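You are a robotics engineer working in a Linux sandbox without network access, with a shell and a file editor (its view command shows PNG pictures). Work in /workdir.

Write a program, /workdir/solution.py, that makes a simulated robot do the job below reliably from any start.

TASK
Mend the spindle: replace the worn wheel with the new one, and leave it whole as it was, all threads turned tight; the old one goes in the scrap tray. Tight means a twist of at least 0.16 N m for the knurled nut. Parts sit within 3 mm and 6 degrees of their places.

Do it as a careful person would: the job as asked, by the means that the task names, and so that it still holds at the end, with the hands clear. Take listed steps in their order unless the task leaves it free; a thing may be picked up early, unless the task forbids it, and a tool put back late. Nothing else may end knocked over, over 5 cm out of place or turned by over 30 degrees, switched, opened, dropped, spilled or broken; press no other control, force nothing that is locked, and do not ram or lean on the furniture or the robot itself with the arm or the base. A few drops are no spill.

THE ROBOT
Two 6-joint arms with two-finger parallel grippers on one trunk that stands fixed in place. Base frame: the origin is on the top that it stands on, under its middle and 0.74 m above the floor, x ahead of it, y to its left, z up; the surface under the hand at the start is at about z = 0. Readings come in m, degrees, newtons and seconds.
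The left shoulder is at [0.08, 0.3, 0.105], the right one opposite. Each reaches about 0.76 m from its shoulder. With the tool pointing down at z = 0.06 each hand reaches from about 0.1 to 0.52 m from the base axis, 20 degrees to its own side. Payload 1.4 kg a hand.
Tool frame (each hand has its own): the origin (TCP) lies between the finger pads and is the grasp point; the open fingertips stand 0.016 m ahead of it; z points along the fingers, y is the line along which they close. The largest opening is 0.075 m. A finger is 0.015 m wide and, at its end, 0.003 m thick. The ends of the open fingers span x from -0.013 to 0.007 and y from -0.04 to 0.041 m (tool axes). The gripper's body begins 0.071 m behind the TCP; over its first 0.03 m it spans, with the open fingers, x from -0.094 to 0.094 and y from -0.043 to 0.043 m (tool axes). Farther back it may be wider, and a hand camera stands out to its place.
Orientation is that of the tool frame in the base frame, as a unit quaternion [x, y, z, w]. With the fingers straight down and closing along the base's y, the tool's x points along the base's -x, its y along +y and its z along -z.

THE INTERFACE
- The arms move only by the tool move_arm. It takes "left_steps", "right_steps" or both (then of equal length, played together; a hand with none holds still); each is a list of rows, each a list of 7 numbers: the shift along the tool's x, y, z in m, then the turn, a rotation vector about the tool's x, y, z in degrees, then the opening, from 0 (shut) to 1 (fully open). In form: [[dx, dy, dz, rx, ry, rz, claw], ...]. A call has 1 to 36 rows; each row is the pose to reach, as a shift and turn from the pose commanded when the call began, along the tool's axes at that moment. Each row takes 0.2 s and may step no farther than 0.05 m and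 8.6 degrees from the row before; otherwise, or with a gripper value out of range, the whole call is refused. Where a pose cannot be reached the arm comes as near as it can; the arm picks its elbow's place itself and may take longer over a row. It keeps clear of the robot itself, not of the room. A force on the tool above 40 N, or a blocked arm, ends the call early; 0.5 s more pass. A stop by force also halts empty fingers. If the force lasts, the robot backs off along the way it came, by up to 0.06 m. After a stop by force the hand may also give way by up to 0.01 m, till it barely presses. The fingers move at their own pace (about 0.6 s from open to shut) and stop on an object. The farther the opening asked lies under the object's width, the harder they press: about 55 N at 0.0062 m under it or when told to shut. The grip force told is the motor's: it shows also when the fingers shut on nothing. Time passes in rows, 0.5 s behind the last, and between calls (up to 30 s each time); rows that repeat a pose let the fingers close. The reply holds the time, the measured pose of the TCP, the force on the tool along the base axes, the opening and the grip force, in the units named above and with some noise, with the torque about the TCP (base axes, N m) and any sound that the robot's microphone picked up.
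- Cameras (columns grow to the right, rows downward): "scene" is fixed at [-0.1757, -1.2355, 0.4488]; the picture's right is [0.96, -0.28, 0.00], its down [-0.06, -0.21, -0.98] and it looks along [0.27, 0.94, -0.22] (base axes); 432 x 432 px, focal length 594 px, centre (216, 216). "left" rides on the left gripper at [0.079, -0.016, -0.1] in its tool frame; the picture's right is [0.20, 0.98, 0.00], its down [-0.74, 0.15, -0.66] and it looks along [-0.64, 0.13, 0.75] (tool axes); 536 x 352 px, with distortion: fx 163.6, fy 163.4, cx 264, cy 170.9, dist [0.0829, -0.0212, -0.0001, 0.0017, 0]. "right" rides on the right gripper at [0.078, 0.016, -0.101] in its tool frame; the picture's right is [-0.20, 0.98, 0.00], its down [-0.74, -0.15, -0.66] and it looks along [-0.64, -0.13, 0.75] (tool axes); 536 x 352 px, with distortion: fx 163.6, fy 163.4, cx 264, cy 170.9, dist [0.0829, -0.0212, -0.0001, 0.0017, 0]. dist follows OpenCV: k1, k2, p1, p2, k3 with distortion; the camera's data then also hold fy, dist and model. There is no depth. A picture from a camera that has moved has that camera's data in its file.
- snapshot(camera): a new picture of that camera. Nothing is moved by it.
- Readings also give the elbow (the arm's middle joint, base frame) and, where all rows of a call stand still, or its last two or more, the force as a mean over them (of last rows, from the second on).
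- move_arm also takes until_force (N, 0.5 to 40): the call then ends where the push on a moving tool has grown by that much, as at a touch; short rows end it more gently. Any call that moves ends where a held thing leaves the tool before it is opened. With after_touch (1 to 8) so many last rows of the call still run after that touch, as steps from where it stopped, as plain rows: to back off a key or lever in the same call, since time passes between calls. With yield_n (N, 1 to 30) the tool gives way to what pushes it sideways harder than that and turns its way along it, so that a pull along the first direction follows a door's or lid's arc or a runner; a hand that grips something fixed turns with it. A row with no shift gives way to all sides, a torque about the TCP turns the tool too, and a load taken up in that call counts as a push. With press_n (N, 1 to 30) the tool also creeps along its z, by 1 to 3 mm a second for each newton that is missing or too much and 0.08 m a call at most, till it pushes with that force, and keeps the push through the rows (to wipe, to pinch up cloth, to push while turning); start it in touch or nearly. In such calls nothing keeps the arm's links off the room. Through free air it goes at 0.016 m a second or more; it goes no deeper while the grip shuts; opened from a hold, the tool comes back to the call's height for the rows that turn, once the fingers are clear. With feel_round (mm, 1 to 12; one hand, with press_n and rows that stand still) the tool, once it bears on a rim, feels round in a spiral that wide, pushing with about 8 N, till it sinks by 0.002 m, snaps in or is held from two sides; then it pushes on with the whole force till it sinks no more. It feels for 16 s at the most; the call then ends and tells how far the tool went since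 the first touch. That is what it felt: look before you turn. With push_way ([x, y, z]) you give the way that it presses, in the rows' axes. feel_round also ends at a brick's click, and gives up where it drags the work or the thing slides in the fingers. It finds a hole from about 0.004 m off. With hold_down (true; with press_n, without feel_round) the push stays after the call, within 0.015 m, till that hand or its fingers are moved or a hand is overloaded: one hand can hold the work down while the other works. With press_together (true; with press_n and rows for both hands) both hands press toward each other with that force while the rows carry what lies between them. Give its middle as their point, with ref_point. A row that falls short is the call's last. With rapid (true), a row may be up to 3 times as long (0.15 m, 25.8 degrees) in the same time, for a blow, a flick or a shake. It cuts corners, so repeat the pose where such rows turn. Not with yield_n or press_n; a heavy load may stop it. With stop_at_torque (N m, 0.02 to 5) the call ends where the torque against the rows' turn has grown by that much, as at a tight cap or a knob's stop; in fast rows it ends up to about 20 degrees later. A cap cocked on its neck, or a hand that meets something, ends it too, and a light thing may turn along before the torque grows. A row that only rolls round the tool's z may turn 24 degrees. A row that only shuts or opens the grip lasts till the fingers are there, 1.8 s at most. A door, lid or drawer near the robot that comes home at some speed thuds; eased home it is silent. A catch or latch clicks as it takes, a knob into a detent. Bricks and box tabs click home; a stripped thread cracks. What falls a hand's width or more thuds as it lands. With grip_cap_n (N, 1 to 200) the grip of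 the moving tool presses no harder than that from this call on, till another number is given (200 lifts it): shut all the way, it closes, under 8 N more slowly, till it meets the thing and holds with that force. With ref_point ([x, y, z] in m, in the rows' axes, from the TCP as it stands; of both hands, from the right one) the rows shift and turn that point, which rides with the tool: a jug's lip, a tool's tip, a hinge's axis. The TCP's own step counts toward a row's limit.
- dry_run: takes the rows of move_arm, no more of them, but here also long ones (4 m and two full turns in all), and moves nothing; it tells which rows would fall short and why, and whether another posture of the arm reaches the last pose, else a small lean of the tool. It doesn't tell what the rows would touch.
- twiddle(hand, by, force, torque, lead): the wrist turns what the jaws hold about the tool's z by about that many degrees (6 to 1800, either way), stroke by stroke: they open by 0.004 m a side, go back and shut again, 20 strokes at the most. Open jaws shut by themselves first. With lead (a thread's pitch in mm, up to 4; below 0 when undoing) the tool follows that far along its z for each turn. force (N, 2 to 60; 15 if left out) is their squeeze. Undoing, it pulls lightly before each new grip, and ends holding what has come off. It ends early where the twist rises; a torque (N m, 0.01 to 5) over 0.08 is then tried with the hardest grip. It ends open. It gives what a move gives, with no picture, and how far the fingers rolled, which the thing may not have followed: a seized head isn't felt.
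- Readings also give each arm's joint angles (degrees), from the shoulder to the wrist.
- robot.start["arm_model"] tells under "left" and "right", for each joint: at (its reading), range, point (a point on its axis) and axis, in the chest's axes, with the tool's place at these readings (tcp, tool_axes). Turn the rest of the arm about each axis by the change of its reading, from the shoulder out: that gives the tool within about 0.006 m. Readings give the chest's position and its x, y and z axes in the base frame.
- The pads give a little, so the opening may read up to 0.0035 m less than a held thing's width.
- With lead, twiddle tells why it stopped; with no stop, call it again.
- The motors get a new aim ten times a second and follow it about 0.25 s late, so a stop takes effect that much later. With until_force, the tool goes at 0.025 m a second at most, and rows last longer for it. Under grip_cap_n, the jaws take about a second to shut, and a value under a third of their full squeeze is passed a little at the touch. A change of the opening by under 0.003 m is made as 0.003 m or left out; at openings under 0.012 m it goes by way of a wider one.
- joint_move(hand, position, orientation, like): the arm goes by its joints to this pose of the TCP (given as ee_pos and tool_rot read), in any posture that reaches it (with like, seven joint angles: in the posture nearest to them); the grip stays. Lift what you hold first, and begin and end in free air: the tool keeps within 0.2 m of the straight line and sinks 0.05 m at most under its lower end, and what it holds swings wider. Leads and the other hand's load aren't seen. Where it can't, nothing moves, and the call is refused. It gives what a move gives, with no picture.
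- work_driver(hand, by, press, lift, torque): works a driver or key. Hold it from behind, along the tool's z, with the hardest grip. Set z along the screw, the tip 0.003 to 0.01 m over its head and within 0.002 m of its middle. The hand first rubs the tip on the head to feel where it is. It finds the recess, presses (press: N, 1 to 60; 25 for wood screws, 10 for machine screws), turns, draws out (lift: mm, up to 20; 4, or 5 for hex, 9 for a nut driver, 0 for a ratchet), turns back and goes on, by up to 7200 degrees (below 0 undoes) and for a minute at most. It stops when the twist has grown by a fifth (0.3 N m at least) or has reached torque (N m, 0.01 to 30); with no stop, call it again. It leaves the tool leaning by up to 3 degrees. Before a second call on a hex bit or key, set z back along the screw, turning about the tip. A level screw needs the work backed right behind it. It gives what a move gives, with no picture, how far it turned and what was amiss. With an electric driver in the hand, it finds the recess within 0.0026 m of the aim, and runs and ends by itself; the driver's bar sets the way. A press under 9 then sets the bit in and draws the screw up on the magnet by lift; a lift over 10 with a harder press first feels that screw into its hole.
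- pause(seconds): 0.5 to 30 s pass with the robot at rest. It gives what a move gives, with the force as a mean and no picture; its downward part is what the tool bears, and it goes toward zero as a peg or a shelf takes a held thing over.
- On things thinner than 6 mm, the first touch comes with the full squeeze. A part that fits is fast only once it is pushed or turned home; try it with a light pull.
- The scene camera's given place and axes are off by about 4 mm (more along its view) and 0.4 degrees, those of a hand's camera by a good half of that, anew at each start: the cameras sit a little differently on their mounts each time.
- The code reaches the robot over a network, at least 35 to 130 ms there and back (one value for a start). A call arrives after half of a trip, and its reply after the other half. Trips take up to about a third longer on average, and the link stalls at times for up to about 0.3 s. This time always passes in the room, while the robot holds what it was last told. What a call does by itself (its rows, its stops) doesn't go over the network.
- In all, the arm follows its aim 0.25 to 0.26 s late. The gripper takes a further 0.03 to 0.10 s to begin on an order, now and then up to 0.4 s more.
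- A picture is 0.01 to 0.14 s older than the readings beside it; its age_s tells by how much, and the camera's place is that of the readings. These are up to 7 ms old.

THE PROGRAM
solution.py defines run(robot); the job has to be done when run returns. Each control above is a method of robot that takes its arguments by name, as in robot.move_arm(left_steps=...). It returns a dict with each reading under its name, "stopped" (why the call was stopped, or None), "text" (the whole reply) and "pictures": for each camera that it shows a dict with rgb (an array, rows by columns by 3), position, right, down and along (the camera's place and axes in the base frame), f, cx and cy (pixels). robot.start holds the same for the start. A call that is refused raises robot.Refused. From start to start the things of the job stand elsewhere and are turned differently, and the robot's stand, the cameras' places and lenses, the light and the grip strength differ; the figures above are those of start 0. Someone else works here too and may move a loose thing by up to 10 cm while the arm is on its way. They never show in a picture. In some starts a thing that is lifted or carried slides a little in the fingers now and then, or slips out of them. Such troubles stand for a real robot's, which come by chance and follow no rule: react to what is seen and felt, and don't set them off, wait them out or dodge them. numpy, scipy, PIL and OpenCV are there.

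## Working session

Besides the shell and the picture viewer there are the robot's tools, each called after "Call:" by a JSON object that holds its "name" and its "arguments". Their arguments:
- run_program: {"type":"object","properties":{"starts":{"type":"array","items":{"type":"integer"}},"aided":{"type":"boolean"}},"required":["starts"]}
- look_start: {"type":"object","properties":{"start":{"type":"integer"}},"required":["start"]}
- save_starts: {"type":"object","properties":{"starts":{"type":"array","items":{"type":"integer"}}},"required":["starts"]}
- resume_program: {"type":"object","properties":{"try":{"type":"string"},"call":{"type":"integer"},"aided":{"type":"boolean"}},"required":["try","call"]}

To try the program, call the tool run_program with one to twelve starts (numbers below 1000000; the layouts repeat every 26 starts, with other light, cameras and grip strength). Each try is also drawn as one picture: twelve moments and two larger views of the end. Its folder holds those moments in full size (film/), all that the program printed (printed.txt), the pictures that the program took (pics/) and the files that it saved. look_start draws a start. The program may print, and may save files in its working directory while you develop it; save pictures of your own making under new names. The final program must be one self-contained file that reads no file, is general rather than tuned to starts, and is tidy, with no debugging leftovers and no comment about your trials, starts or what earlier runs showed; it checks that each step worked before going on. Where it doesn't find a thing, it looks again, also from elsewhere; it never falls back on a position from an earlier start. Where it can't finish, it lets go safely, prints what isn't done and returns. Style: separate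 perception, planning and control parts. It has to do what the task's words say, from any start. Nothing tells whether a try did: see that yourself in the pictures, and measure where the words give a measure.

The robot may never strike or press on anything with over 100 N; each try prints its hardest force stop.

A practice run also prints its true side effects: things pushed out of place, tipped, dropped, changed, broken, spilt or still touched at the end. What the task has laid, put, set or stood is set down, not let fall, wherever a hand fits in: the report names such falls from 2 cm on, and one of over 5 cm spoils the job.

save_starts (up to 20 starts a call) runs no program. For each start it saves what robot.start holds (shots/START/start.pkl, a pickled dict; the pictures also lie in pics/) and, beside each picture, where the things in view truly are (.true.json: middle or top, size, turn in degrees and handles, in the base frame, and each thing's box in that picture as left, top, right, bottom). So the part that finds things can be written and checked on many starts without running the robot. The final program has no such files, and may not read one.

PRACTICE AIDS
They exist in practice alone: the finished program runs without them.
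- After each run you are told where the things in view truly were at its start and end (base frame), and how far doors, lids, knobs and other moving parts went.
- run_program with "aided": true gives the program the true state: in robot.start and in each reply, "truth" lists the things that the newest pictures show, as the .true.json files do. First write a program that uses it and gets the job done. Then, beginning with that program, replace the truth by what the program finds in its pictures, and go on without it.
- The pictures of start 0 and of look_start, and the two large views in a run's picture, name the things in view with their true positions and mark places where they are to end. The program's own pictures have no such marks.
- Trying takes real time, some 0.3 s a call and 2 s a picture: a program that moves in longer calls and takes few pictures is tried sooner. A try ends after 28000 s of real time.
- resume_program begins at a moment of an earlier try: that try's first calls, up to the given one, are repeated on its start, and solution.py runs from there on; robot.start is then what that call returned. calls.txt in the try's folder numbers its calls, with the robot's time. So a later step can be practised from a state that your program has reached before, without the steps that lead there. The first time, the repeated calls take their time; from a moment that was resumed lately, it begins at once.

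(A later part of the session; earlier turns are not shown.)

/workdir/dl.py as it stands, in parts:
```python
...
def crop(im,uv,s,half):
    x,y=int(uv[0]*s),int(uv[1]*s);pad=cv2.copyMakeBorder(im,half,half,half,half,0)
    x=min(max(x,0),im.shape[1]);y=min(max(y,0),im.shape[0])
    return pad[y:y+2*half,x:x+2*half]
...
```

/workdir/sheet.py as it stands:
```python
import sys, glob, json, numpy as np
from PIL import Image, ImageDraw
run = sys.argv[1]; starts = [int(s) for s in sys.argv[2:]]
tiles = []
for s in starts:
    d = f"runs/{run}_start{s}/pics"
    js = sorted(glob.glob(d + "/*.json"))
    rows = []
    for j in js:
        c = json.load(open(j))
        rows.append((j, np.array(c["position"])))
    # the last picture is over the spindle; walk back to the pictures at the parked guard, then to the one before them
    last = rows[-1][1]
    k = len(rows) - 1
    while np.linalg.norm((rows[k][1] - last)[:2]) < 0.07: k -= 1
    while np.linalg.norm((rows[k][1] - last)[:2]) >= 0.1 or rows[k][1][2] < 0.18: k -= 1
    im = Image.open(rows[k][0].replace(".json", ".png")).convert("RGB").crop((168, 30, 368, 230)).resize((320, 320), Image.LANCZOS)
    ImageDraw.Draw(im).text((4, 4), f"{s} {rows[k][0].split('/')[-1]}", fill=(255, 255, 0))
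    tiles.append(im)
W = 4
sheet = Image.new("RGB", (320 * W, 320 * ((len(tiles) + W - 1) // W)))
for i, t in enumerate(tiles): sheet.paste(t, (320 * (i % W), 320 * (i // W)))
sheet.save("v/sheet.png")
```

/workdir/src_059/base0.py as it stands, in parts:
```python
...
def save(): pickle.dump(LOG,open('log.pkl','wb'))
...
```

View /workdir/v/b.png

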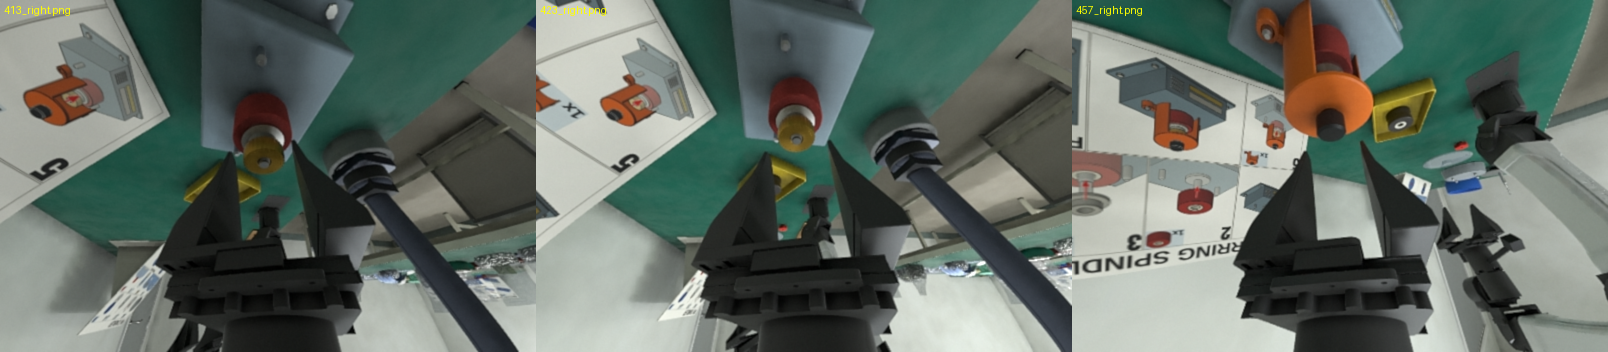

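View /workdir/v/a.png

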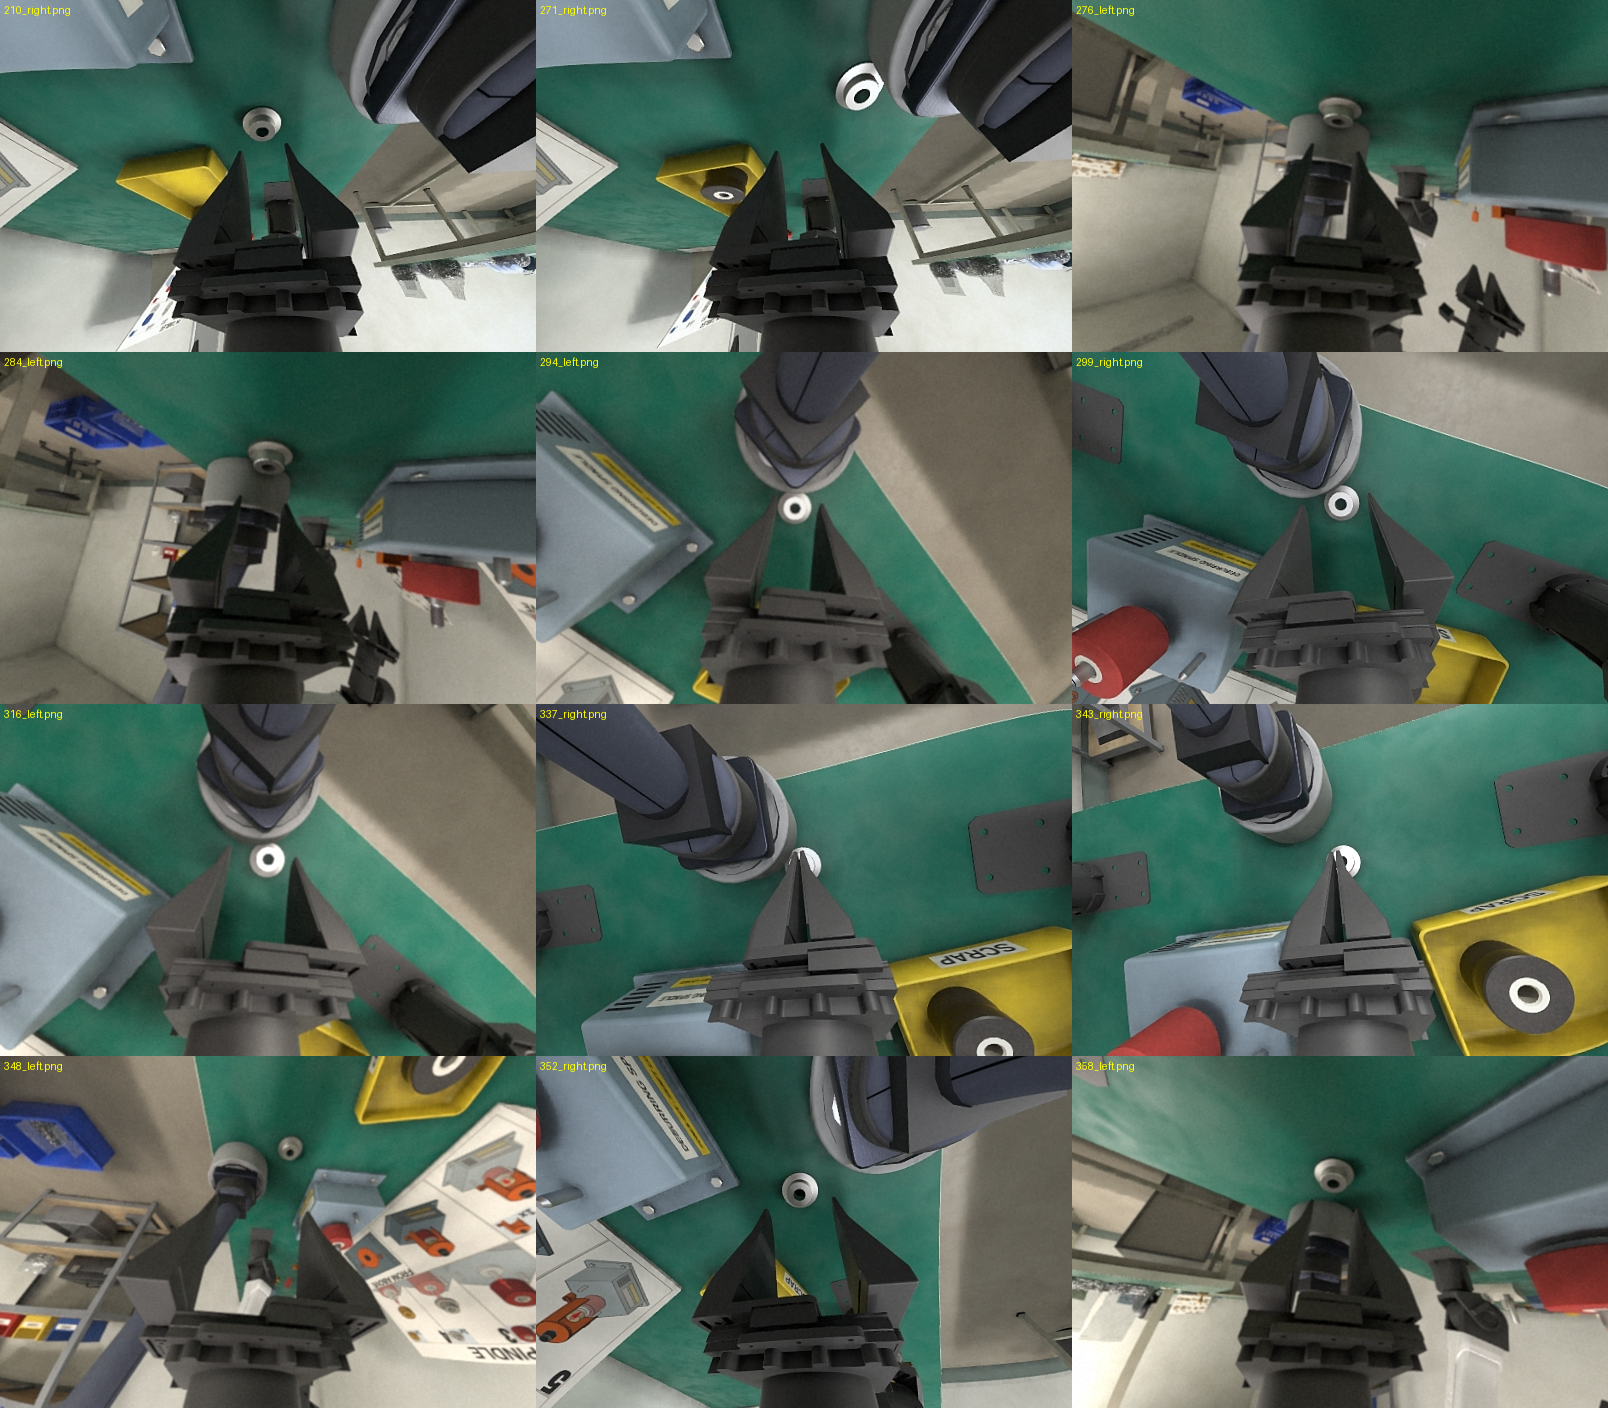

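```bash
cd /workdir && cmp solution.py final_061.py && echo same; grep -n -i -E "truth|dbg|debug|open\(|imwrite|\.save\(|pickle|trial|start [0-9]|runs?/|TODO|earlier run" solution.py; echo ---; grep -n "print(" solution.py; echo ---; grep -n "#" solution.py | cut -c1-150; echo ---; sed -n 1,40p solution.py
```

```text
same
---
1866:                print(f"Trouble: {trouble}.")
2189:                print(f"While withdrawing: {trouble}.")
2196:        print("The new wheel is on, the nut is tight, the guard is back and the worn wheel lies in the scrap tray.")
2198:        print(f"Stopped: {trouble}.")
2199:        print("Not done: " + ", ".join(f"{part.name} to the {goal}" for part, goal in job.to_do) + ".")
---
20:# ======================================================================================
21:# Geometry
22:# ======================================================================================
111:# ======================================================================================
112:# Models: the things as sets of simple solids
113:# ======================================================================================
220:# The spindle's frame lies on the table under the shaft; the guard is open toward its -x.
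236:# What a search looks for first: a patch of this colour and radius at this height. Then it tries the yaws.
239:# A part's frame lies in the middle of its foot. On the spindle the foot meets the shaft or the pins at the height
240:# `entry` and rests at `seat`. The pads take the part where it is `width` wide, `pad` over its foot, from the
241:# opening `gap` and with the tool leaning by one of `tilts`. One that lies wrong has to `roll` onto its top (1) or
242:# onto its foot (-1).
303:# The leaflet's frame lies in the middle of its front foot edge; the sheet leans back toward +x.
309:# The gripper, in the tool's frame.
314:# Straight stretches of the open fingers' outline as the hand cameras see it (mm), and their outer side along y.
379:# ======================================================================================
380:# Perception
381:# ======================================================================================
383:# Colour classes: the middle and half width of the hue, then the ranges of saturation and value.
397:# A grey also ends where it gets lighter (1) or darker (-1).
467:# Visible edge samples of a model; an empty colour marks an edge with the same colour on both sides.
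469:# A thing's pose in the camera's frame, the share of its outline that was met, and in how many samples.
617:# A thing with its pose on the table and in the camera's frame, and how well its outline was met.
686:        # Steel hardly stands out from the housing or the paper, but the bore in it does.
747:    # Many a corner looks like a piece of a round rim, so the middle of a round part has to show too.
852:    # Inside the guard the nut and the flange mirror its colour, so much of the outline may stay unmet.
863:    # The tilt of a small part hardly shows, so it is kept unless the part has clearly swung.
887:# ======================================================================================
888:# Planning
889:# ======================================================================================
899:# The height of a part's foot when it is clear of the shaft, and how far over a part or the tray the hand waits.
903:# Where a stroke that rolls a part over begins, gets down and ends, from the spot where the part stands on its rim.
905:# Postures that a way may pass: the reach from the arm's base, the height and the tilt of the tool.
1249:            # Best it faces the arm as it does on the spindle.
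1386:# ======================================================================================
1387:# Control
1388:# ======================================================================================
1390:# The push at which a move that may meet something is ended, and three limits for the grip, in N.
1512:        # The arm's own shape is well known, so a gap to it counts fourfold.
1644:    # Postures for looking round: the heading toward the other arm, the reach, the height and the tilt.
1651:        # The pictures of the first look round, each with the joint readings.
1706:            # The table under a loose thing is free as soon as that is elsewhere.
1918:        # The two hands don't place a part quite alike, so each new plan may be followed farther.
1953:        # The posture stays barred unless the part turns out to have moved.
2124:            # A nut that has fallen back on the thread's end may jam until it is turned in a little.
---
"""Replace the worn wheel of the deburring spindle.

The file has five parts: geometry, models of the things, perception, planning and control.
Lengths are in metres and angles in degrees, unless a name or comment says otherwise.
"""
from collections import namedtuple
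from contextlib import suppress
from copy import copy
from functools import cached_property
from itertools import product

import cv2
import numpy as np
from scipy.ndimage import binary_erosion, distance_transform_edt, gaussian_filter1d, maximum_filter1d
from scipy.optimize import least_squares
from scipy.sparse.csgraph import dijkstra
from scipy.spatial import ConvexHull
from scipy.spatial.transform import Rotation

# ======================================================================================
# Geometry
# ======================================================================================

EX, EY, EZ = np.eye(3)


def unit(v):
    return v / np.maximum(np.linalg.norm(v, axis=-1, keepdims=True), 1e-12)


def dot(a, b):
    return np.sum(a * b, axis=-1)


def wrap(angle):
    return (angle + 180) % 360 - 180


def heading(v):
    return np.degrees(np.arctan2(v[..., 1], v[..., 0]))
```

Call:
{"name": "run_program", "arguments": {"starts": [240,241,242,243,244,245,246,247,248,249,251,252], "aided": false}}

```text
start 240: the program ran to its end; ended at 728 s after 428 calls; force stops 0; side effects: none; picture: runs/063_start240/film.png
truly, at the start (base frame, m): new wheel middle [0.026, -0.131, 0.016], turned -56.0 degrees; wheel flange middle [0.2, 0.03, 0.113], turned -90.0 degrees; wheel guard middle [0.2, 0.03, 0.117], turned -90.0 degrees; worn wheel middle [0.2, 0.03, 0.09], turned -90.0 degrees; scrap tray middle [0.241, 0.243, 0.015], turned -49.0 degrees; leaflet middle [0.487, -0.104, 0.133], turned -98.0 degrees; die spring middle [0.245, -0.565, 0.015], turned -90.0 degrees; die bush middle [0.18, -0.55, 0.011], turned -90.0 degrees; guide pillar middle [0.051, -0.495, 0.053], turned -90.0 degrees; white tool block middle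 [0.075, -0.57, 0.013], turned -90.0 degrees
truly, at the end (base frame, m): new wheel middle [0.2, 0.03, 0.09], turned -67.0 degrees; wheel flange middle [0.2, 0.03, 0.113], turned -89.0 degrees; wheel guard middle [0.2, 0.03, 0.117], turned -90.0 degrees; worn wheel middle [0.241, 0.246, 0.02], turned -31.0 degrees; scrap top [0.241, 0.243, 0.004], turned -49.0 degrees; guide pillar middle [0.099, -0.495, 0.053], turned -90.0 degrees; punch middle [0.099, -0.54, 0.034], turned -90.0 degrees; guide pillar middle [0.051, -0.495, 0.053], turned -90.0 degrees; die bush middle [0.18, -0.55, 0.011], turned -90.0 degrees; die spring middle [0.245, -0.565, 0.015], turned -90.0 degrees; punch middle [0.051, -0.54, 0.034], turned -90.0 degrees; white tool block middle [0.075, -0.57, 0.013], turned -90.0 degrees; scrap tray middle [0.241, 0.243, 0.015], turned -49.0 degrees; leaflet middle [0.487, -0.104, 0.133], turned -98.0 degrees
The new wheel is on, the nut is tight, the guard is back and the worn wheel lies in the scrap tray.

start 241: the program ran to its end; ended at 722 s after 422 calls; force stops 0; side effects: none; picture: runs/063_start241/film.png
truly, at the start (base frame, m): new wheel middle [0.168, -0.435, 0.016], turned -25.0 degrees; wheel flange middle [0.2, -0.17, 0.113], turned -90.0 degrees; wheel guard middle [0.2, -0.17, 0.117], turned -90.0 degrees; knurled nut middle [0.2, -0.17, 0.127], turned -90.0 degrees; worn wheel middle [0.2, -0.17, 0.09], turned -90.0 degrees; leaflet middle [0.459, -0.083, 0.133], turned -93.0 degrees; scrap tray middle [0.215, 0.075, 0.015], turned -51.0 degrees; tumbler lid middle [0.22, 0.565, 0.011], turned -90.0 degrees; bowl nut middle [0.035, 0.42, 0.014], turned -90.0 degrees; thick washer middle [0.035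, 0.485, 0.017], turned -90.0 degrees; spring board middle [0.035, 0.525, 0.01], turned -90.0 degrees
truly, at the end (base frame, m): new wheel middle [0.2, -0.17, 0.09], turned 105.0 degrees; wheel guard middle [0.2, -0.17, 0.117], turned -90.0 degrees; worn wheel middle [0.216, 0.075, 0.02], turned -70.0 degrees; scrap top [0.215, 0.075, 0.004], turned -51.0 degrees; tumbler lid middle [0.22, 0.565, 0.011], turned -90.0 degrees; bowl nut middle [0.035, 0.42, 0.014], turned -90.0 degrees; thick washer middle [0.035, 0.485, 0.017], turned -90.0 degrees; spring board middle [0.035, 0.525, 0.01], turned -90.0 degrees; guide pillar middle [0.099, -0.695, 0.053], turned -90.0 degrees; guide pillar middle [0.051, -0.695, 0.053], turned -90.0 degrees; die bush middle [0.18, -0.75, 0.011], turned -90.0 degrees; punch middle [0.051, -0.74, 0.034], turned -90.0 degrees; die spring middle [0.245, -0.765, 0.015], turned -90.0 degrees; white tool block middle [0.075, -0.77, 0.013], turned -90.0 degrees; scrap tray middle [0.215, 0.075, 0.015], turned -51.0 degrees
The new wheel is on, the nut is tight, the guard is back and the worn wheel lies in the scrap tray.

start 242: the program ran to its end; ended at 735 s after 412 calls; force stops 0; side effects: none; picture: runs/063_start242/film.png
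truly, at the start (base frame, m): new wheel middle [0.246, -0.272, 0.016], turned 173.0 degrees; wheel flange middle [0.2, -0.07, 0.113], turned -90.0 degrees; wheel guard middle [0.2, -0.07, 0.117], turned -90.0 degrees; worn wheel middle [0.2, -0.07, 0.09], turned -90.0 degrees; scrap tray middle [0.186, 0.22, 0.015], turned -100.0 degrees; leaflet middle [0.462, -0.077, 0.133], turned -91.0 degrees; guide pillar middle [0.099, -0.595, 0.053], turned -90.0 degrees; die spring middle [0.245, -0.665, 0.015], turned -90.0 degrees; die bush middle [0.18, -0.65, 0.011], turned -90.0 degrees; guide pillar middle [0.051, -0.595, 0.053], turned -90.0 degrees; punch middle [0.099, -0.64, 0.034], turned -90.0 degrees
truly, at the end (base frame, m): new wheel middle [0.2, -0.07, 0.09], turned -117.0 degrees; wheel flange middle [0.2, -0.07, 0.113], turned -90.0 degrees; wheel guard middle [0.2, -0.07, 0.117], turned -90.0 degrees; worn wheel middle [0.189, 0.222, 0.02], turned -10.0 degrees; scrap top [0.186, 0.22, 0.004], turned -100.0 degrees; guide pillar middle [0.099, -0.595, 0.053], turned -90.0 degrees; guide pillar middle [0.051, -0.595, 0.053], turned -90.0 degrees; punch middle [0.099, -0.64, 0.034], turned -90.0 degrees; die bush middle [0.18, -0.65, 0.011], turned -90.0 degrees; scrap tray middle [0.186, 0.22, 0.015], turned -100.0 degrees; die spring middle [0.245, -0.665, 0.015], turned -90.0 degrees; tumbler lid middle [0.22, 0.665, 0.011], turned -90.0 degrees; punch middle [0.051, -0.64, 0.034], turned -90.0 degrees; white tool block middle [0.075, -0.67, 0.013], turned -90.0 degrees
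The new wheel is on, the nut is tight, the guard is back and the worn wheel lies in the scrap tray.

start 243: the program ran to its end; ended at 829 s after 446 calls; force stops 0; side effects: none; picture: runs/063_start243/film.png
truly, at the start (base frame, m): new wheel middle [0.118, -0.457, 0.016], turned -47.0 degrees; wheel guard middle [0.2, -0.17, 0.117], turned -90.0 degrees; worn wheel middle [0.2, -0.17, 0.09], turned -90.0 degrees; scrap top [0.283, 0.134, 0.004], turned -96.0 degrees; leaflet middle [0.449, -0.185, 0.133], turned -93.0 degrees; scrap tray middle [0.283, 0.134, 0.015], turned -96.0 degrees; tumbler lid middle [0.22, 0.565, 0.011], turned -90.0 degrees
truly, at the end (base frame, m): new wheel middle [0.2, -0.17, 0.09], turned 83.0 degrees; wheel guard middle [0.2, -0.17, 0.117], turned -90.0 degrees; worn wheel middle [0.281, 0.139, 0.02], turned -70.0 degrees; scrap top [0.283, 0.134, 0.004], turned -96.0 degrees; guide pillar middle [0.099, -0.695, 0.053], turned -90.0 degrees; guide pillar middle [0.051, -0.695, 0.053], turned -90.0 degrees; leaflet middle [0.449, -0.185, 0.133], turned -93.0 degrees; die bush middle [0.18, -0.75, 0.011], turned -90.0 degrees; scrap tray middle [0.283, 0.134, 0.015], turned -96.0 degrees; punch middle [0.051, -0.74, 0.034], turned -90.0 degrees; die spring middle [0.245, -0.765, 0.015], turned -90.0 degrees; white tool block middle [0.075, -0.77, 0.013], turned -90.0 degrees
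Trouble: the guard does not lie as it did.
Trouble: the guard does not go on the spindle in this grip.
The new wheel is on, the nut is tight, the guard is back and the worn wheel lies in the scrap tray.

start 244: the program ran to its end; ended at 718 s after 417 calls; force stops 0; side effects: none; picture: runs/063_start244/film.png
truly, at the start (base frame, m): new wheel middle [0.27, -0.081, 0.016], turned -167.0 degrees; wheel flange middle [0.2, 0.08, 0.113], turned -90.0 degrees; wheel guard middle [0.2, 0.08, 0.117], turned -90.0 degrees; worn wheel middle [0.2, 0.08, 0.09], turned -90.0 degrees; scrap top [0.24, 0.309, 0.004], turned -72.0 degrees; scrap tray middle [0.24, 0.309, 0.015], turned -72.0 degrees; leaflet middle [0.459, 0.146, 0.133], turned -94.0 degrees; die spring middle [0.245, -0.515, 0.015], turned -90.0 degrees
truly, at the end (base frame, m): new wheel middle [0.2, 0.08, 0.09], turned 173.0 degrees; wheel flange middle [0.2, 0.08, 0.113], turned -90.0 degrees; wheel guard middle [0.2, 0.08, 0.117], turned -90.0 degrees; worn wheel middle [0.24, 0.311, 0.02], turned 0.0 degrees; scrap top [0.24, 0.309, 0.004], turned -72.0 degrees; guide pillar middle [0.099, -0.445, 0.053], turned -90.0 degrees; punch middle [0.099, -0.49, 0.034], turned -90.0 degrees; die bush middle [0.18, -0.5, 0.011], turned -90.0 degrees; die spring middle [0.245, -0.515, 0.015], turned -90.0 degrees; punch middle [0.051, -0.49, 0.034], turned -90.0 degrees; white tool block middle [0.075, -0.52, 0.013], turned -90.0 degrees; scrap tray middle [0.24, 0.309, 0.015], turned -72.0 degrees; leaflet middle [0.459, 0.146, 0.133], turned -94.0 degrees; spring board middle [0.035, 0.775, 0.01], turned -90.0 degrees; tumbler lid middle [0.22, 0.815, 0.011], turned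 -90.0 degrees
The new wheel is on, the nut is tight, the guard is back and the worn wheel lies in the scrap tray.

start 245: the program ran to its end; ended at 774 s after 440 calls; force stops 0; side effects: none; picture: runs/063_start245/film.png
truly, at the start (base frame, m): new wheel middle [0.304, -0.131, 0.016], turned -67.0 degrees; wheel flange middle [0.2, -0.07, 0.113], turned -90.0 degrees; wheel guard middle [0.2, -0.07, 0.117], turned -90.0 degrees; worn wheel middle [0.2, -0.07, 0.09], turned -90.0 degrees; scrap top [0.235, 0.181, 0.004], turned -56.0 degrees; leaflet middle [0.459, -0.188, 0.133], turned -89.0 degrees; scrap tray middle [0.235, 0.181, 0.015], turned -56.0 degrees; guide pillar middle [0.099, -0.595, 0.053], turned -90.0 degrees; die spring middle [0.245, -0.665, 0.015], turned -90.0 degrees; die bush middle [0.18, -0.65, 0.011], turned -90.0 degrees; tumbler lid middle [0.22, 0.665, 0.011], turned -90.0 degrees
truly, at the end (base frame, m): new wheel middle [0.2, -0.07, 0.09], turned 33.0 degrees; wheel flange middle [0.2, -0.07, 0.113], turned -90.0 degrees; wheel guard middle [0.2, -0.07, 0.117], turned -90.0 degrees; worn wheel middle [0.233, 0.183, 0.02], turned -80.0 degrees; scrap top [0.235, 0.181, 0.004], turned -56.0 degrees; guide pillar middle [0.099, -0.595, 0.053], turned -90.0 degrees; guide pillar middle [0.051, -0.595, 0.053], turned -90.0 degrees; die bush middle [0.18, -0.65, 0.011], turned -90.0 degrees; punch middle [0.051, -0.64, 0.034], turned -90.0 degrees; die spring middle [0.245, -0.665, 0.015], turned -90.0 degrees; scrap tray middle [0.235, 0.181, 0.015], turned -56.0 degrees; white tool block middle [0.075, -0.67, 0.013], turned -90.0 degrees; leaflet middle [0.459, -0.188, 0.133], turned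 -89.0 degrees
The new wheel is on, the nut is tight, the guard is back and the worn wheel lies in the scrap tray.

start 246: the program ran to its end; ended at 732 s after 417 calls; force stops 0; side effects: none; picture: runs/063_start246/film.png
truly, at the start (base frame, m): new wheel middle [0.173, -0.482, 0.016], turned 146.0 degrees; wheel flange middle [0.2, -0.17, 0.113], turned -90.0 degrees; wheel guard middle [0.2, -0.17, 0.117], turned -90.0 degrees; worn wheel middle [0.2, -0.17, 0.09], turned -90.0 degrees; scrap top [0.149, 0.059, 0.004], turned -86.0 degrees; leaflet middle [0.427, -0.105, 0.133], turned -88.0 degrees; tumbler lid middle [0.22, 0.565, 0.011], turned -90.0 degrees; scrap tray middle [0.149, 0.059, 0.015], turned -86.0 degrees
truly, at the end (base frame, m): new wheel middle [0.2, -0.17, 0.09], turned -105.0 degrees; wheel flange middle [0.2, -0.17, 0.113], turned -90.0 degrees; wheel guard middle [0.2, -0.17, 0.117], turned -90.0 degrees; worn wheel middle [0.149, 0.062, 0.02], turned -59.0 degrees; scrap top [0.149, 0.059, 0.004], turned -86.0 degrees; guide pillar middle [0.099, -0.695, 0.053], turned -90.0 degrees; guide pillar middle [0.051, -0.695, 0.053], turned -90.0 degrees; die bush middle [0.18, -0.75, 0.011], turned -90.0 degrees; punch middle [0.051, -0.74, 0.034], turned -90.0 degrees; die spring middle [0.245, -0.765, 0.015], turned -90.0 degrees; white tool block middle [0.075, -0.77, 0.013], turned -90.0 degrees; leaflet middle [0.427, -0.105, 0.133], turned -88.0 degrees; scrap tray middle [0.149, 0.059, 0.015], turned -86.0 degrees
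The new wheel is on, the nut is tight, the guard is back and the worn wheel lies in the scrap tray.

start 247: the program ran to its end; ended at 728 s after 418 calls; force stops 0; side effects: none; picture: runs/063_start247/film.png
truly, at the start (base frame, m): new wheel middle [0.249, -0.339, 0.016], turned -159.0 degrees; wheel flange middle [0.2, -0.17, 0.113], turned -90.0 degrees; wheel guard middle [0.2, -0.17, 0.117], turned -90.0 degrees; worn wheel middle [0.2, -0.17, 0.09], turned -90.0 degrees; scrap top [0.176, 0.129, 0.004], turned -78.0 degrees; leaflet middle [0.484, -0.078, 0.133], turned -88.0 degrees; scrap tray middle [0.176, 0.129, 0.015], turned -78.0 degrees; tumbler lid middle [0.22, 0.565, 0.011], turned -90.0 degrees; bowl nut middle [0.035, 0.42, 0.014], turned -90.0 degrees; thick washer middle [0.035, 0.485, 0.017], turned -90.0 degrees; coil spring middle [0.035, 0.53, 0.027], turned -90.0 degrees; spring board middle [0.035, 0.525, 0.01], turned -90.0 degrees
truly, at the end (base frame, m): wheel guard middle [0.2, -0.17, 0.117], turned -90.0 degrees; worn wheel middle [0.178, 0.134, 0.02], turned -70.0 degrees; scrap top [0.176, 0.129, 0.004], turned -78.0 degrees; tumbler lid middle [0.22, 0.565, 0.011], turned -90.0 degrees; bowl nut middle [0.035, 0.42, 0.014], turned -90.0 degrees; thick washer middle [0.035, 0.485, 0.017], turned -90.0 degrees; coil spring middle [0.035, 0.53, 0.027], turned -90.0 degrees; spring board middle [0.035, 0.525, 0.01], turned -90.0 degrees; guide pillar middle [0.099, -0.695, 0.053], turned -90.0 degrees; guide pillar middle [0.051, -0.695, 0.053], turned -90.0 degrees; die bush middle [0.18, -0.75, 0.011], turned -90.0 degrees; punch middle [0.051, -0.74, 0.034], turned -90.0 degrees;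 scrap tray middle [0.176, 0.129, 0.015], turned -78.0 degrees; die spring middle [0.245, -0.765, 0.015], turned -90.0 degrees; white tool block middle [0.075, -0.77, 0.013], turned -90.0 degrees
The new wheel is on, the nut is tight, the guard is back and the worn wheel lies in the scrap tray.

start 248: the program ran to its end; ended at 719 s after 421 calls; force stops 0; side effects: none; picture: runs/063_start248/film.png
truly, at the start (base frame, m): new wheel middle [0.225, -0.373, 0.016], turned -88.0 degrees; wheel flange middle [0.2, -0.17, 0.113], turned -90.0 degrees; wheel guard middle [0.2, -0.17, 0.117], turned -90.0 degrees; worn wheel middle [0.2, -0.17, 0.09], turned -90.0 degrees; scrap top [0.163, 0.1, 0.004], turned -96.0 degrees; leaflet middle [0.429, -0.143, 0.133], turned -91.0 degrees; lid knob middle [0.15, 0.42, 0.01], turned -90.0 degrees; scrap tray middle [0.163, 0.1, 0.015], turned -96.0 degrees; tumbler lid middle [0.22, 0.565, 0.011], turned -90.0 degrees
truly, at the end (base frame, m): new wheel middle [0.2, -0.17, 0.09], turned 2.0 degrees; wheel flange middle [0.2, -0.17, 0.113], turned -91.0 degrees; wheel guard middle [0.2, -0.17, 0.117], turned -90.0 degrees; worn wheel middle [0.162, 0.102, 0.02], turned -71.0 degrees; scrap top [0.163, 0.1, 0.004], turned -96.0 degrees; lid knob middle [0.15, 0.42, 0.01], turned -90.0 degrees; tumbler lid middle [0.22, 0.565, 0.011], turned -90.0 degrees; guide pillar middle [0.099, -0.695, 0.053], turned -90.0 degrees; guide pillar middle [0.051, -0.695, 0.053], turned -90.0 degrees; punch middle [0.099, -0.74, 0.034], turned -90.0 degrees; die bush middle [0.18, -0.75, 0.011], turned -90.0 degrees; punch middle [0.051, -0.74, 0.034], turned -90.0 degrees; die spring middle [0.245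, -0.765, 0.015], turned -90.0 degrees; leaflet middle [0.429, -0.143, 0.133], turned -91.0 degrees; scrap tray middle [0.163, 0.1, 0.015], turned -96.0 degrees; white tool block middle [0.075, -0.77, 0.013], turned -90.0 degrees
The new wheel is on, the nut is tight, the guard is back and the worn wheel lies in the scrap tray.

start 249: the program ran to its end; ended at 736 s after 422 calls; force stops 0; side effects: none; picture: runs/063_start249/film.png
truly, at the start (base frame, m): new wheel middle [0.21, -0.377, 0.016], turned 157.0 degrees; wheel flange middle [0.2, -0.17, 0.113], turned -90.0 degrees; wheel guard middle [0.2, -0.17, 0.117], turned -90.0 degrees; worn wheel middle [0.2, -0.17, 0.09], turned -90.0 degrees; scrap top [0.2, 0.055, 0.004], turned -72.0 degrees; leaflet middle [0.429, -0.094, 0.133], turned -86.0 degrees; scrap tray middle [0.2, 0.055, 0.015], turned -72.0 degrees; tumbler lid middle [0.22, 0.565, 0.011], turned -90.0 degrees
truly, at the end (base frame, m): new wheel middle [0.2, -0.17, 0.09], turned -104.0 degrees; wheel flange middle [0.2, -0.17, 0.113], turned -90.0 degrees; wheel guard middle [0.2, -0.17, 0.117], turned -90.0 degrees; worn wheel middle [0.202, 0.057, 0.02], turned -70.0 degrees; scrap top [0.2, 0.055, 0.004], turned -72.0 degrees; guide pillar middle [0.099, -0.695, 0.053], turned -90.0 degrees; guide pillar middle [0.051, -0.695, 0.053], turned -90.0 degrees; die bush middle [0.18, -0.75, 0.011], turned -90.0 degrees; punch middle [0.051, -0.74, 0.034], turned -90.0 degrees; die spring middle [0.245, -0.765, 0.015], turned -90.0 degrees; white tool block middle [0.075, -0.77, 0.013], turned -90.0 degrees; leaflet middle [0.429, -0.094, 0.133], turned -86.0 degrees; scrap tray middle [0.2, 0.055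, 0.015], turned -72.0 degrees
The new wheel is on, the nut is tight, the guard is back and the worn wheel lies in the scrap tray.

start 251: the program ran to its end; ended at 753 s after 419 calls; force stops 0; side effects: none; picture: runs/063_start251/film.png
truly, at the start (base frame, m): new wheel middle [0.247, -0.2, 0.016], turned -75.0 degrees; wheel guard middle [0.2, -0.07, 0.117], turned -90.0 degrees; worn wheel middle [0.2, -0.07, 0.09], turned -90.0 degrees; scrap top [0.244, 0.244, 0.004], turned -104.0 degrees; scrap tray middle [0.244, 0.244, 0.015], turned -104.0 degrees; leaflet middle [0.451, -0.052, 0.133], turned -89.0 degrees; lid knob middle [0.15, 0.52, 0.01], turned -90.0 degrees; guide pillar middle [0.099, -0.595, 0.053], turned -90.0 degrees; die spring middle [0.245, -0.665, 0.015], turned -90.0 degrees; die bush middle [0.18, -0.65, 0.011], turned -90.0 degrees; guide pillar middle [0.051, -0.595, 0.053], turned -90.0 degrees; punch middle [0.099, -0.64, 0.034], turned -90.0 degrees; tumbler lid middle [0.22, 0.665, 0.011], turned -90.0 degrees; punch middle [0.051, -0.64, 0.034], turned -90.0 degrees; bowl nut middle [0.035, 0.52, 0.014], turned -90.0 degrees
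truly, at the end (base frame, m): worn wheel middle [0.247, 0.245, 0.02], turned -30.0 degrees; scrap top [0.245, 0.244, 0.004], turned -104.0 degrees; lid knob middle [0.15, 0.52, 0.01], turned -90.0 degrees; guide pillar middle [0.099, -0.595, 0.053], turned -90.0 degrees; guide pillar middle [0.051, -0.595, 0.053], turned -90.0 degrees; bowl nut middle [0.035, 0.52, 0.014], turned -90.0 degrees; scrap tray middle [0.245, 0.244, 0.015], turned -104.0 degrees; punch middle [0.099, -0.64, 0.034], turned -90.0 degrees; die bush middle [0.18, -0.65, 0.011], turned -90.0 degrees; thick washer middle [0.035, 0.585, 0.017], turned -90.0 degrees; punch middle [0.051, -0.64, 0.034], turned -90.0 degrees; die spring middle [0.245, -0.665, 0.015], turned -90.0 degrees; tumbler lid middle [0.22, 0.665, 0.011], turned -90.0 degrees; coil spring middle [0.035, 0.63, 0.027], turned -90.0 degrees; spring board middle [0.035, 0.625, 0.01], turned -90.0 degrees; white tool block middle [0.075, -0.67, 0.013], turned -90.0 degrees
The new wheel is on, the nut is tight, the guard is back and the worn wheel lies in the scrap tray.

start 252: the program ran to its end; ended at 746 s after 419 calls; force stops 0; side effects: none; picture: runs/063_start252/film.png
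truly, at the start (base frame, m): new wheel middle [0.142, -0.17, 0.016], turned -8.0 degrees; wheel guard middle [0.2, 0.03, 0.117], turned -90.0 degrees; worn wheel middle [0.2, 0.03, 0.09], turned -90.0 degrees; scrap top [0.268, 0.26, 0.004], turned -80.0 degrees; scrap tray middle [0.268, 0.26, 0.015], turned -80.0 degrees; leaflet middle [0.395, -0.096, 0.133], turned -89.0 degrees; guide pillar middle [0.099, -0.495, 0.053], turned -90.0 degrees; die spring middle [0.245, -0.565, 0.015], turned -90.0 degrees; die bush middle [0.18, -0.55, 0.011], turned -90.0 degrees; white tool block middle [0.075, -0.57, 0.013], turned -90.0 degrees; lid knob middle [0.15, 0.62, 0.01], turned -90.0 degrees
truly, at the end (base frame, m): new wheel middle [0.2, 0.03, 0.09], turned 62.0 degrees; wheel flange middle [0.2, 0.03, 0.113], turned -90.0 degrees; wheel guard middle [0.2, 0.03, 0.117], turned -90.0 degrees; worn wheel middle [0.269, 0.263, 0.02], turned -40.0 degrees; scrap top [0.268, 0.26, 0.004], turned -80.0 degrees; guide pillar middle [0.099, -0.495, 0.053], turned -90.0 degrees; punch middle [0.099, -0.54, 0.034], turned -90.0 degrees; guide pillar middle [0.051, -0.495, 0.053], turned -90.0 degrees; die bush middle [0.18, -0.55, 0.011], turned -90.0 degrees; die spring middle [0.245, -0.565, 0.015], turned -90.0 degrees; punch middle [0.051, -0.54, 0.034], turned -90.0 degrees; white tool block middle [0.075, -0.57, 0.013], turned -90.0 degrees; lid knob middle [0.15, 0.62, 0.01], turned -90.0 degrees; scrap tray middle [0.268, 0.26, 0.015], turned -80.0 degrees; bowl nut middle [0.035, 0.62, 0.014], turned -90.0 degrees; tumbler lid middle [0.22, 0.765, 0.011], turned -90.0 degrees
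The new wheel is on, the nut is tight, the guard is back and the worn wheel lies in the scrap tray.
```

```bash
cd /workdir && OMP_NUM_THREADS=1 python3 sheet.py 063 240 241 242 243 244 245 246 247 248 249 251 252 && python3 - <<'E'
import glob
from PIL import Image, ImageDraw
ds = sorted(glob.glob('runs/062_start*')+glob.glob('runs/063_start*'))
sheet = Image.new('RGB',(240*6,240*4))
for i,d in enumerate(ds):
    f = sorted(glob.glob(d+'/pics/*.png'))[-1]
    im = Image.open(f).convert('RGB').crop((178,0,358,180)).resize((240,240),Image.LANCZOS)
    ImageDraw.Draw(im).text((4,4), d[-3:]+' '+f.split('/')[-1], fill=(255,255,0))
    sheet.paste(im,(240*(i%6),240*(i//6)))
sheet.save('v/last.png')
E
for d in runs/062_start* runs/063_start*; do cmp -s $d/solution.py solution.py || echo differs $d; done; sed -n 2070,2200p solution.py
```

```text
    def line_up(self, tool_at):
        """Bring the held part, by sight, to just over where it enters."""
        hand, entry = self.hand, self.hand.part.entry
        hand.move(tool_at(entry + 0.012), 0.04)
        for height in (0.008, 0.005, 0.004, 0.003, 0.003):
            self.lookout.look_at_spindle(hand)
            distance, angle = apart(tool_at(hand.load[2, 3]) @ hand.held, hand.load)
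            if height < 0.005 and distance < 0.0008 and angle < 1.2:
                return
            hand.creep(tool_at(entry + height))

    def slide_down(self, tool_at):
        """Lower the held part in short steps, and wiggle it where it sticks. False if it doesn't get down."""
        hand, part = self.hand, self.hand.part
        bottom = self.NUT_FREE if part is NUT else part.seat
        wiggles = [0.006, 0.0045, 0.003]
        for depth in (0.0, 0.004):
            hand.creep(tool_at(part.entry - depth))
        for _ in range(25):
            aim = max(hand.load[2, 3] - 0.009, bottom - 0.005)
            hand.move(tool_at(aim), 0.025)
            if aim > bottom - 0.002 and hand.load[2, 3] < aim + 0.005:
                continue
            self.lookout.look_at_spindle(hand)
            if hand.load[2, 3] < bottom + 0.0025:
                hand.move(tool_at(hand.load[2, 3] - 0.002), rest=0)
                return True
            if not wiggles:
                break
            size, height = wiggles.pop(), hand.load[2, 3] - 0.0045
            hand.follow([hand.solve(tool_at(height, size * radial(angle), 700 * size * np.sin(np.radians(1.5 * angle))))
                         for angle in range(0, 721, 45)])
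        return False

    def swing(self, yaw, height, step=7.5, **options):
        """Turn the hand about the shaft, as for a nut with its foot at that height. False if it stopped short."""
        hand = self.hand
        grasp = grasp_on(NUT, 0, NUT.tilts[0]) if hand.part is None else inverse(hand.held)
        turned = wrap(yaw - 180 - yaw_of(hand.now))
        yaws = np.linspace(yaw - turned, yaw, int(abs(turned) / step) + 2)[1:]
        path = [hand.solve(standing(self.bench.spindle[:3, 3], passed, height) @ grasp) for passed in yaws]
        return hand.follow(path, **options)

    def stroke_ends(self):
        yaws = stroke_yaws(self.hand, self.bench)
        if len(yaws) < 5:
            raise Trouble("there is no room to turn the nut")
        return yaws[0], yaws[-1], (yaws[-1] - yaws[0]) / 360 * PITCH

    def unscrew(self):
        """Undo the nut stroke by stroke, until it comes up at a light pull."""
        hand, (low, high, lead) = self.hand, self.stroke_ends()
        height, nearly_free = self.bench.stack[NUT.name][1], self.NUT_FREE - 0.0013
        if height > nearly_free:
            # A nut that has fallen back on the thread's end may jam until it is turned in a little.
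            self.swing(high, height, rest=1)
            hand.grip(NUT, LIGHT)
        for stroke in range(int(2 * THREAD_LENGTH / lead)):
            self.swing(low, height, rest=1)
            if stroke % 4 == 0:
                height = self.lookout.height_on_spindle(hand, NUT)
            hand.grip(NUT)
            height = min(height + lead, self.NUT_FREE)
            self.swing(high, height)
            if height > nearly_free:
                before = hand.now[2, 3]
                self.swing(high, height + 0.008, rest=1)
                if hand.now[2, 3] - before > 0.0025:
                    return
                self.swing(high, height)
            hand.let_go(NUT)
        raise Trouble("the nut did not come off")

    def screw_down(self):
        """Run the held nut down its thread and turn it tight."""
        hand, (low, high, lead) = self.hand, self.stroke_ends()
        height = self.NUT_FREE
        for stroke in range(int(2 * THREAD_LENGTH / lead)):
            press = 0.003 if height > self.NUT_FREE - 0.002 else 0.0
            ran_free = self.swing(low, height - lead - press, stop_at_torque=0.2)
            hand.let_go(NUT)
            height = max(height - lead, NUT.seat)
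            self.swing(high, height, rest=1)
            if stroke % 3 == 0 or not ran_free:
                height = self.lookout.height_on_spindle(hand, NUT)
            if stroke == 0 and height < NUT.seat + THREAD_LENGTH / 3:
                self.bench.enter_on_spindle(turned_over(NUT), height)
                raise Trouble("the thread does not take the nut this way up")
            if not ran_free and height < NUT.seat + 0.002 and self.tighten(height):
                return
            hand.grip(NUT, LIGHT)
        raise Trouble("the nut did not get tight")

    def tighten(self, height):
        """Turn the nut on in small steps until it resists enough. False if it keeps turning."""
        hand = self.hand
        start = yaw_of(hand.now) + 180
        hand.grip(NUT)
        for turned in np.arange(1.5, 50, 1.5):
            self.swing(start - turned, height)
            if hand.twist > self.TIGHT:
                hand.let_go(NUT)
                return True
        return False

    def put_down_here(self):
        hand = self.hand
        if hand.part is not None:
            hand.move(raised(hand.now, -0.004 - hand.load[2, 3]), until_force=GENTLE / 2)
            hand.let_go(hand.part)

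    def withdraw(self):
        """Put down what is still held and take the hands out of the way."""
        steps = [self.back_off, self.park, self.put_down_here] if self.hand.part is not None else []
        steps += [self.back_off] if self.bench.spindle is not None else []
        for step in steps + [self.hand.rest, self.hand.other.rest]:
            try:
                step()
            except Exception as trouble:
                print(f"While withdrawing: {trouble}.")


def run(robot):
    job = Job(robot)
    try:
        job.mend()
        print("The new wheel is on, the nut is tight, the guard is back and the worn wheel lies in the scrap tray.")
    except Exception as trouble:
        print(f"Stopped: {trouble}.")
        print("Not done: " + ", ".join(f"{part.name} to the {goal}" for part, goal in job.to_do) + ".")
    job.withdraw()
```

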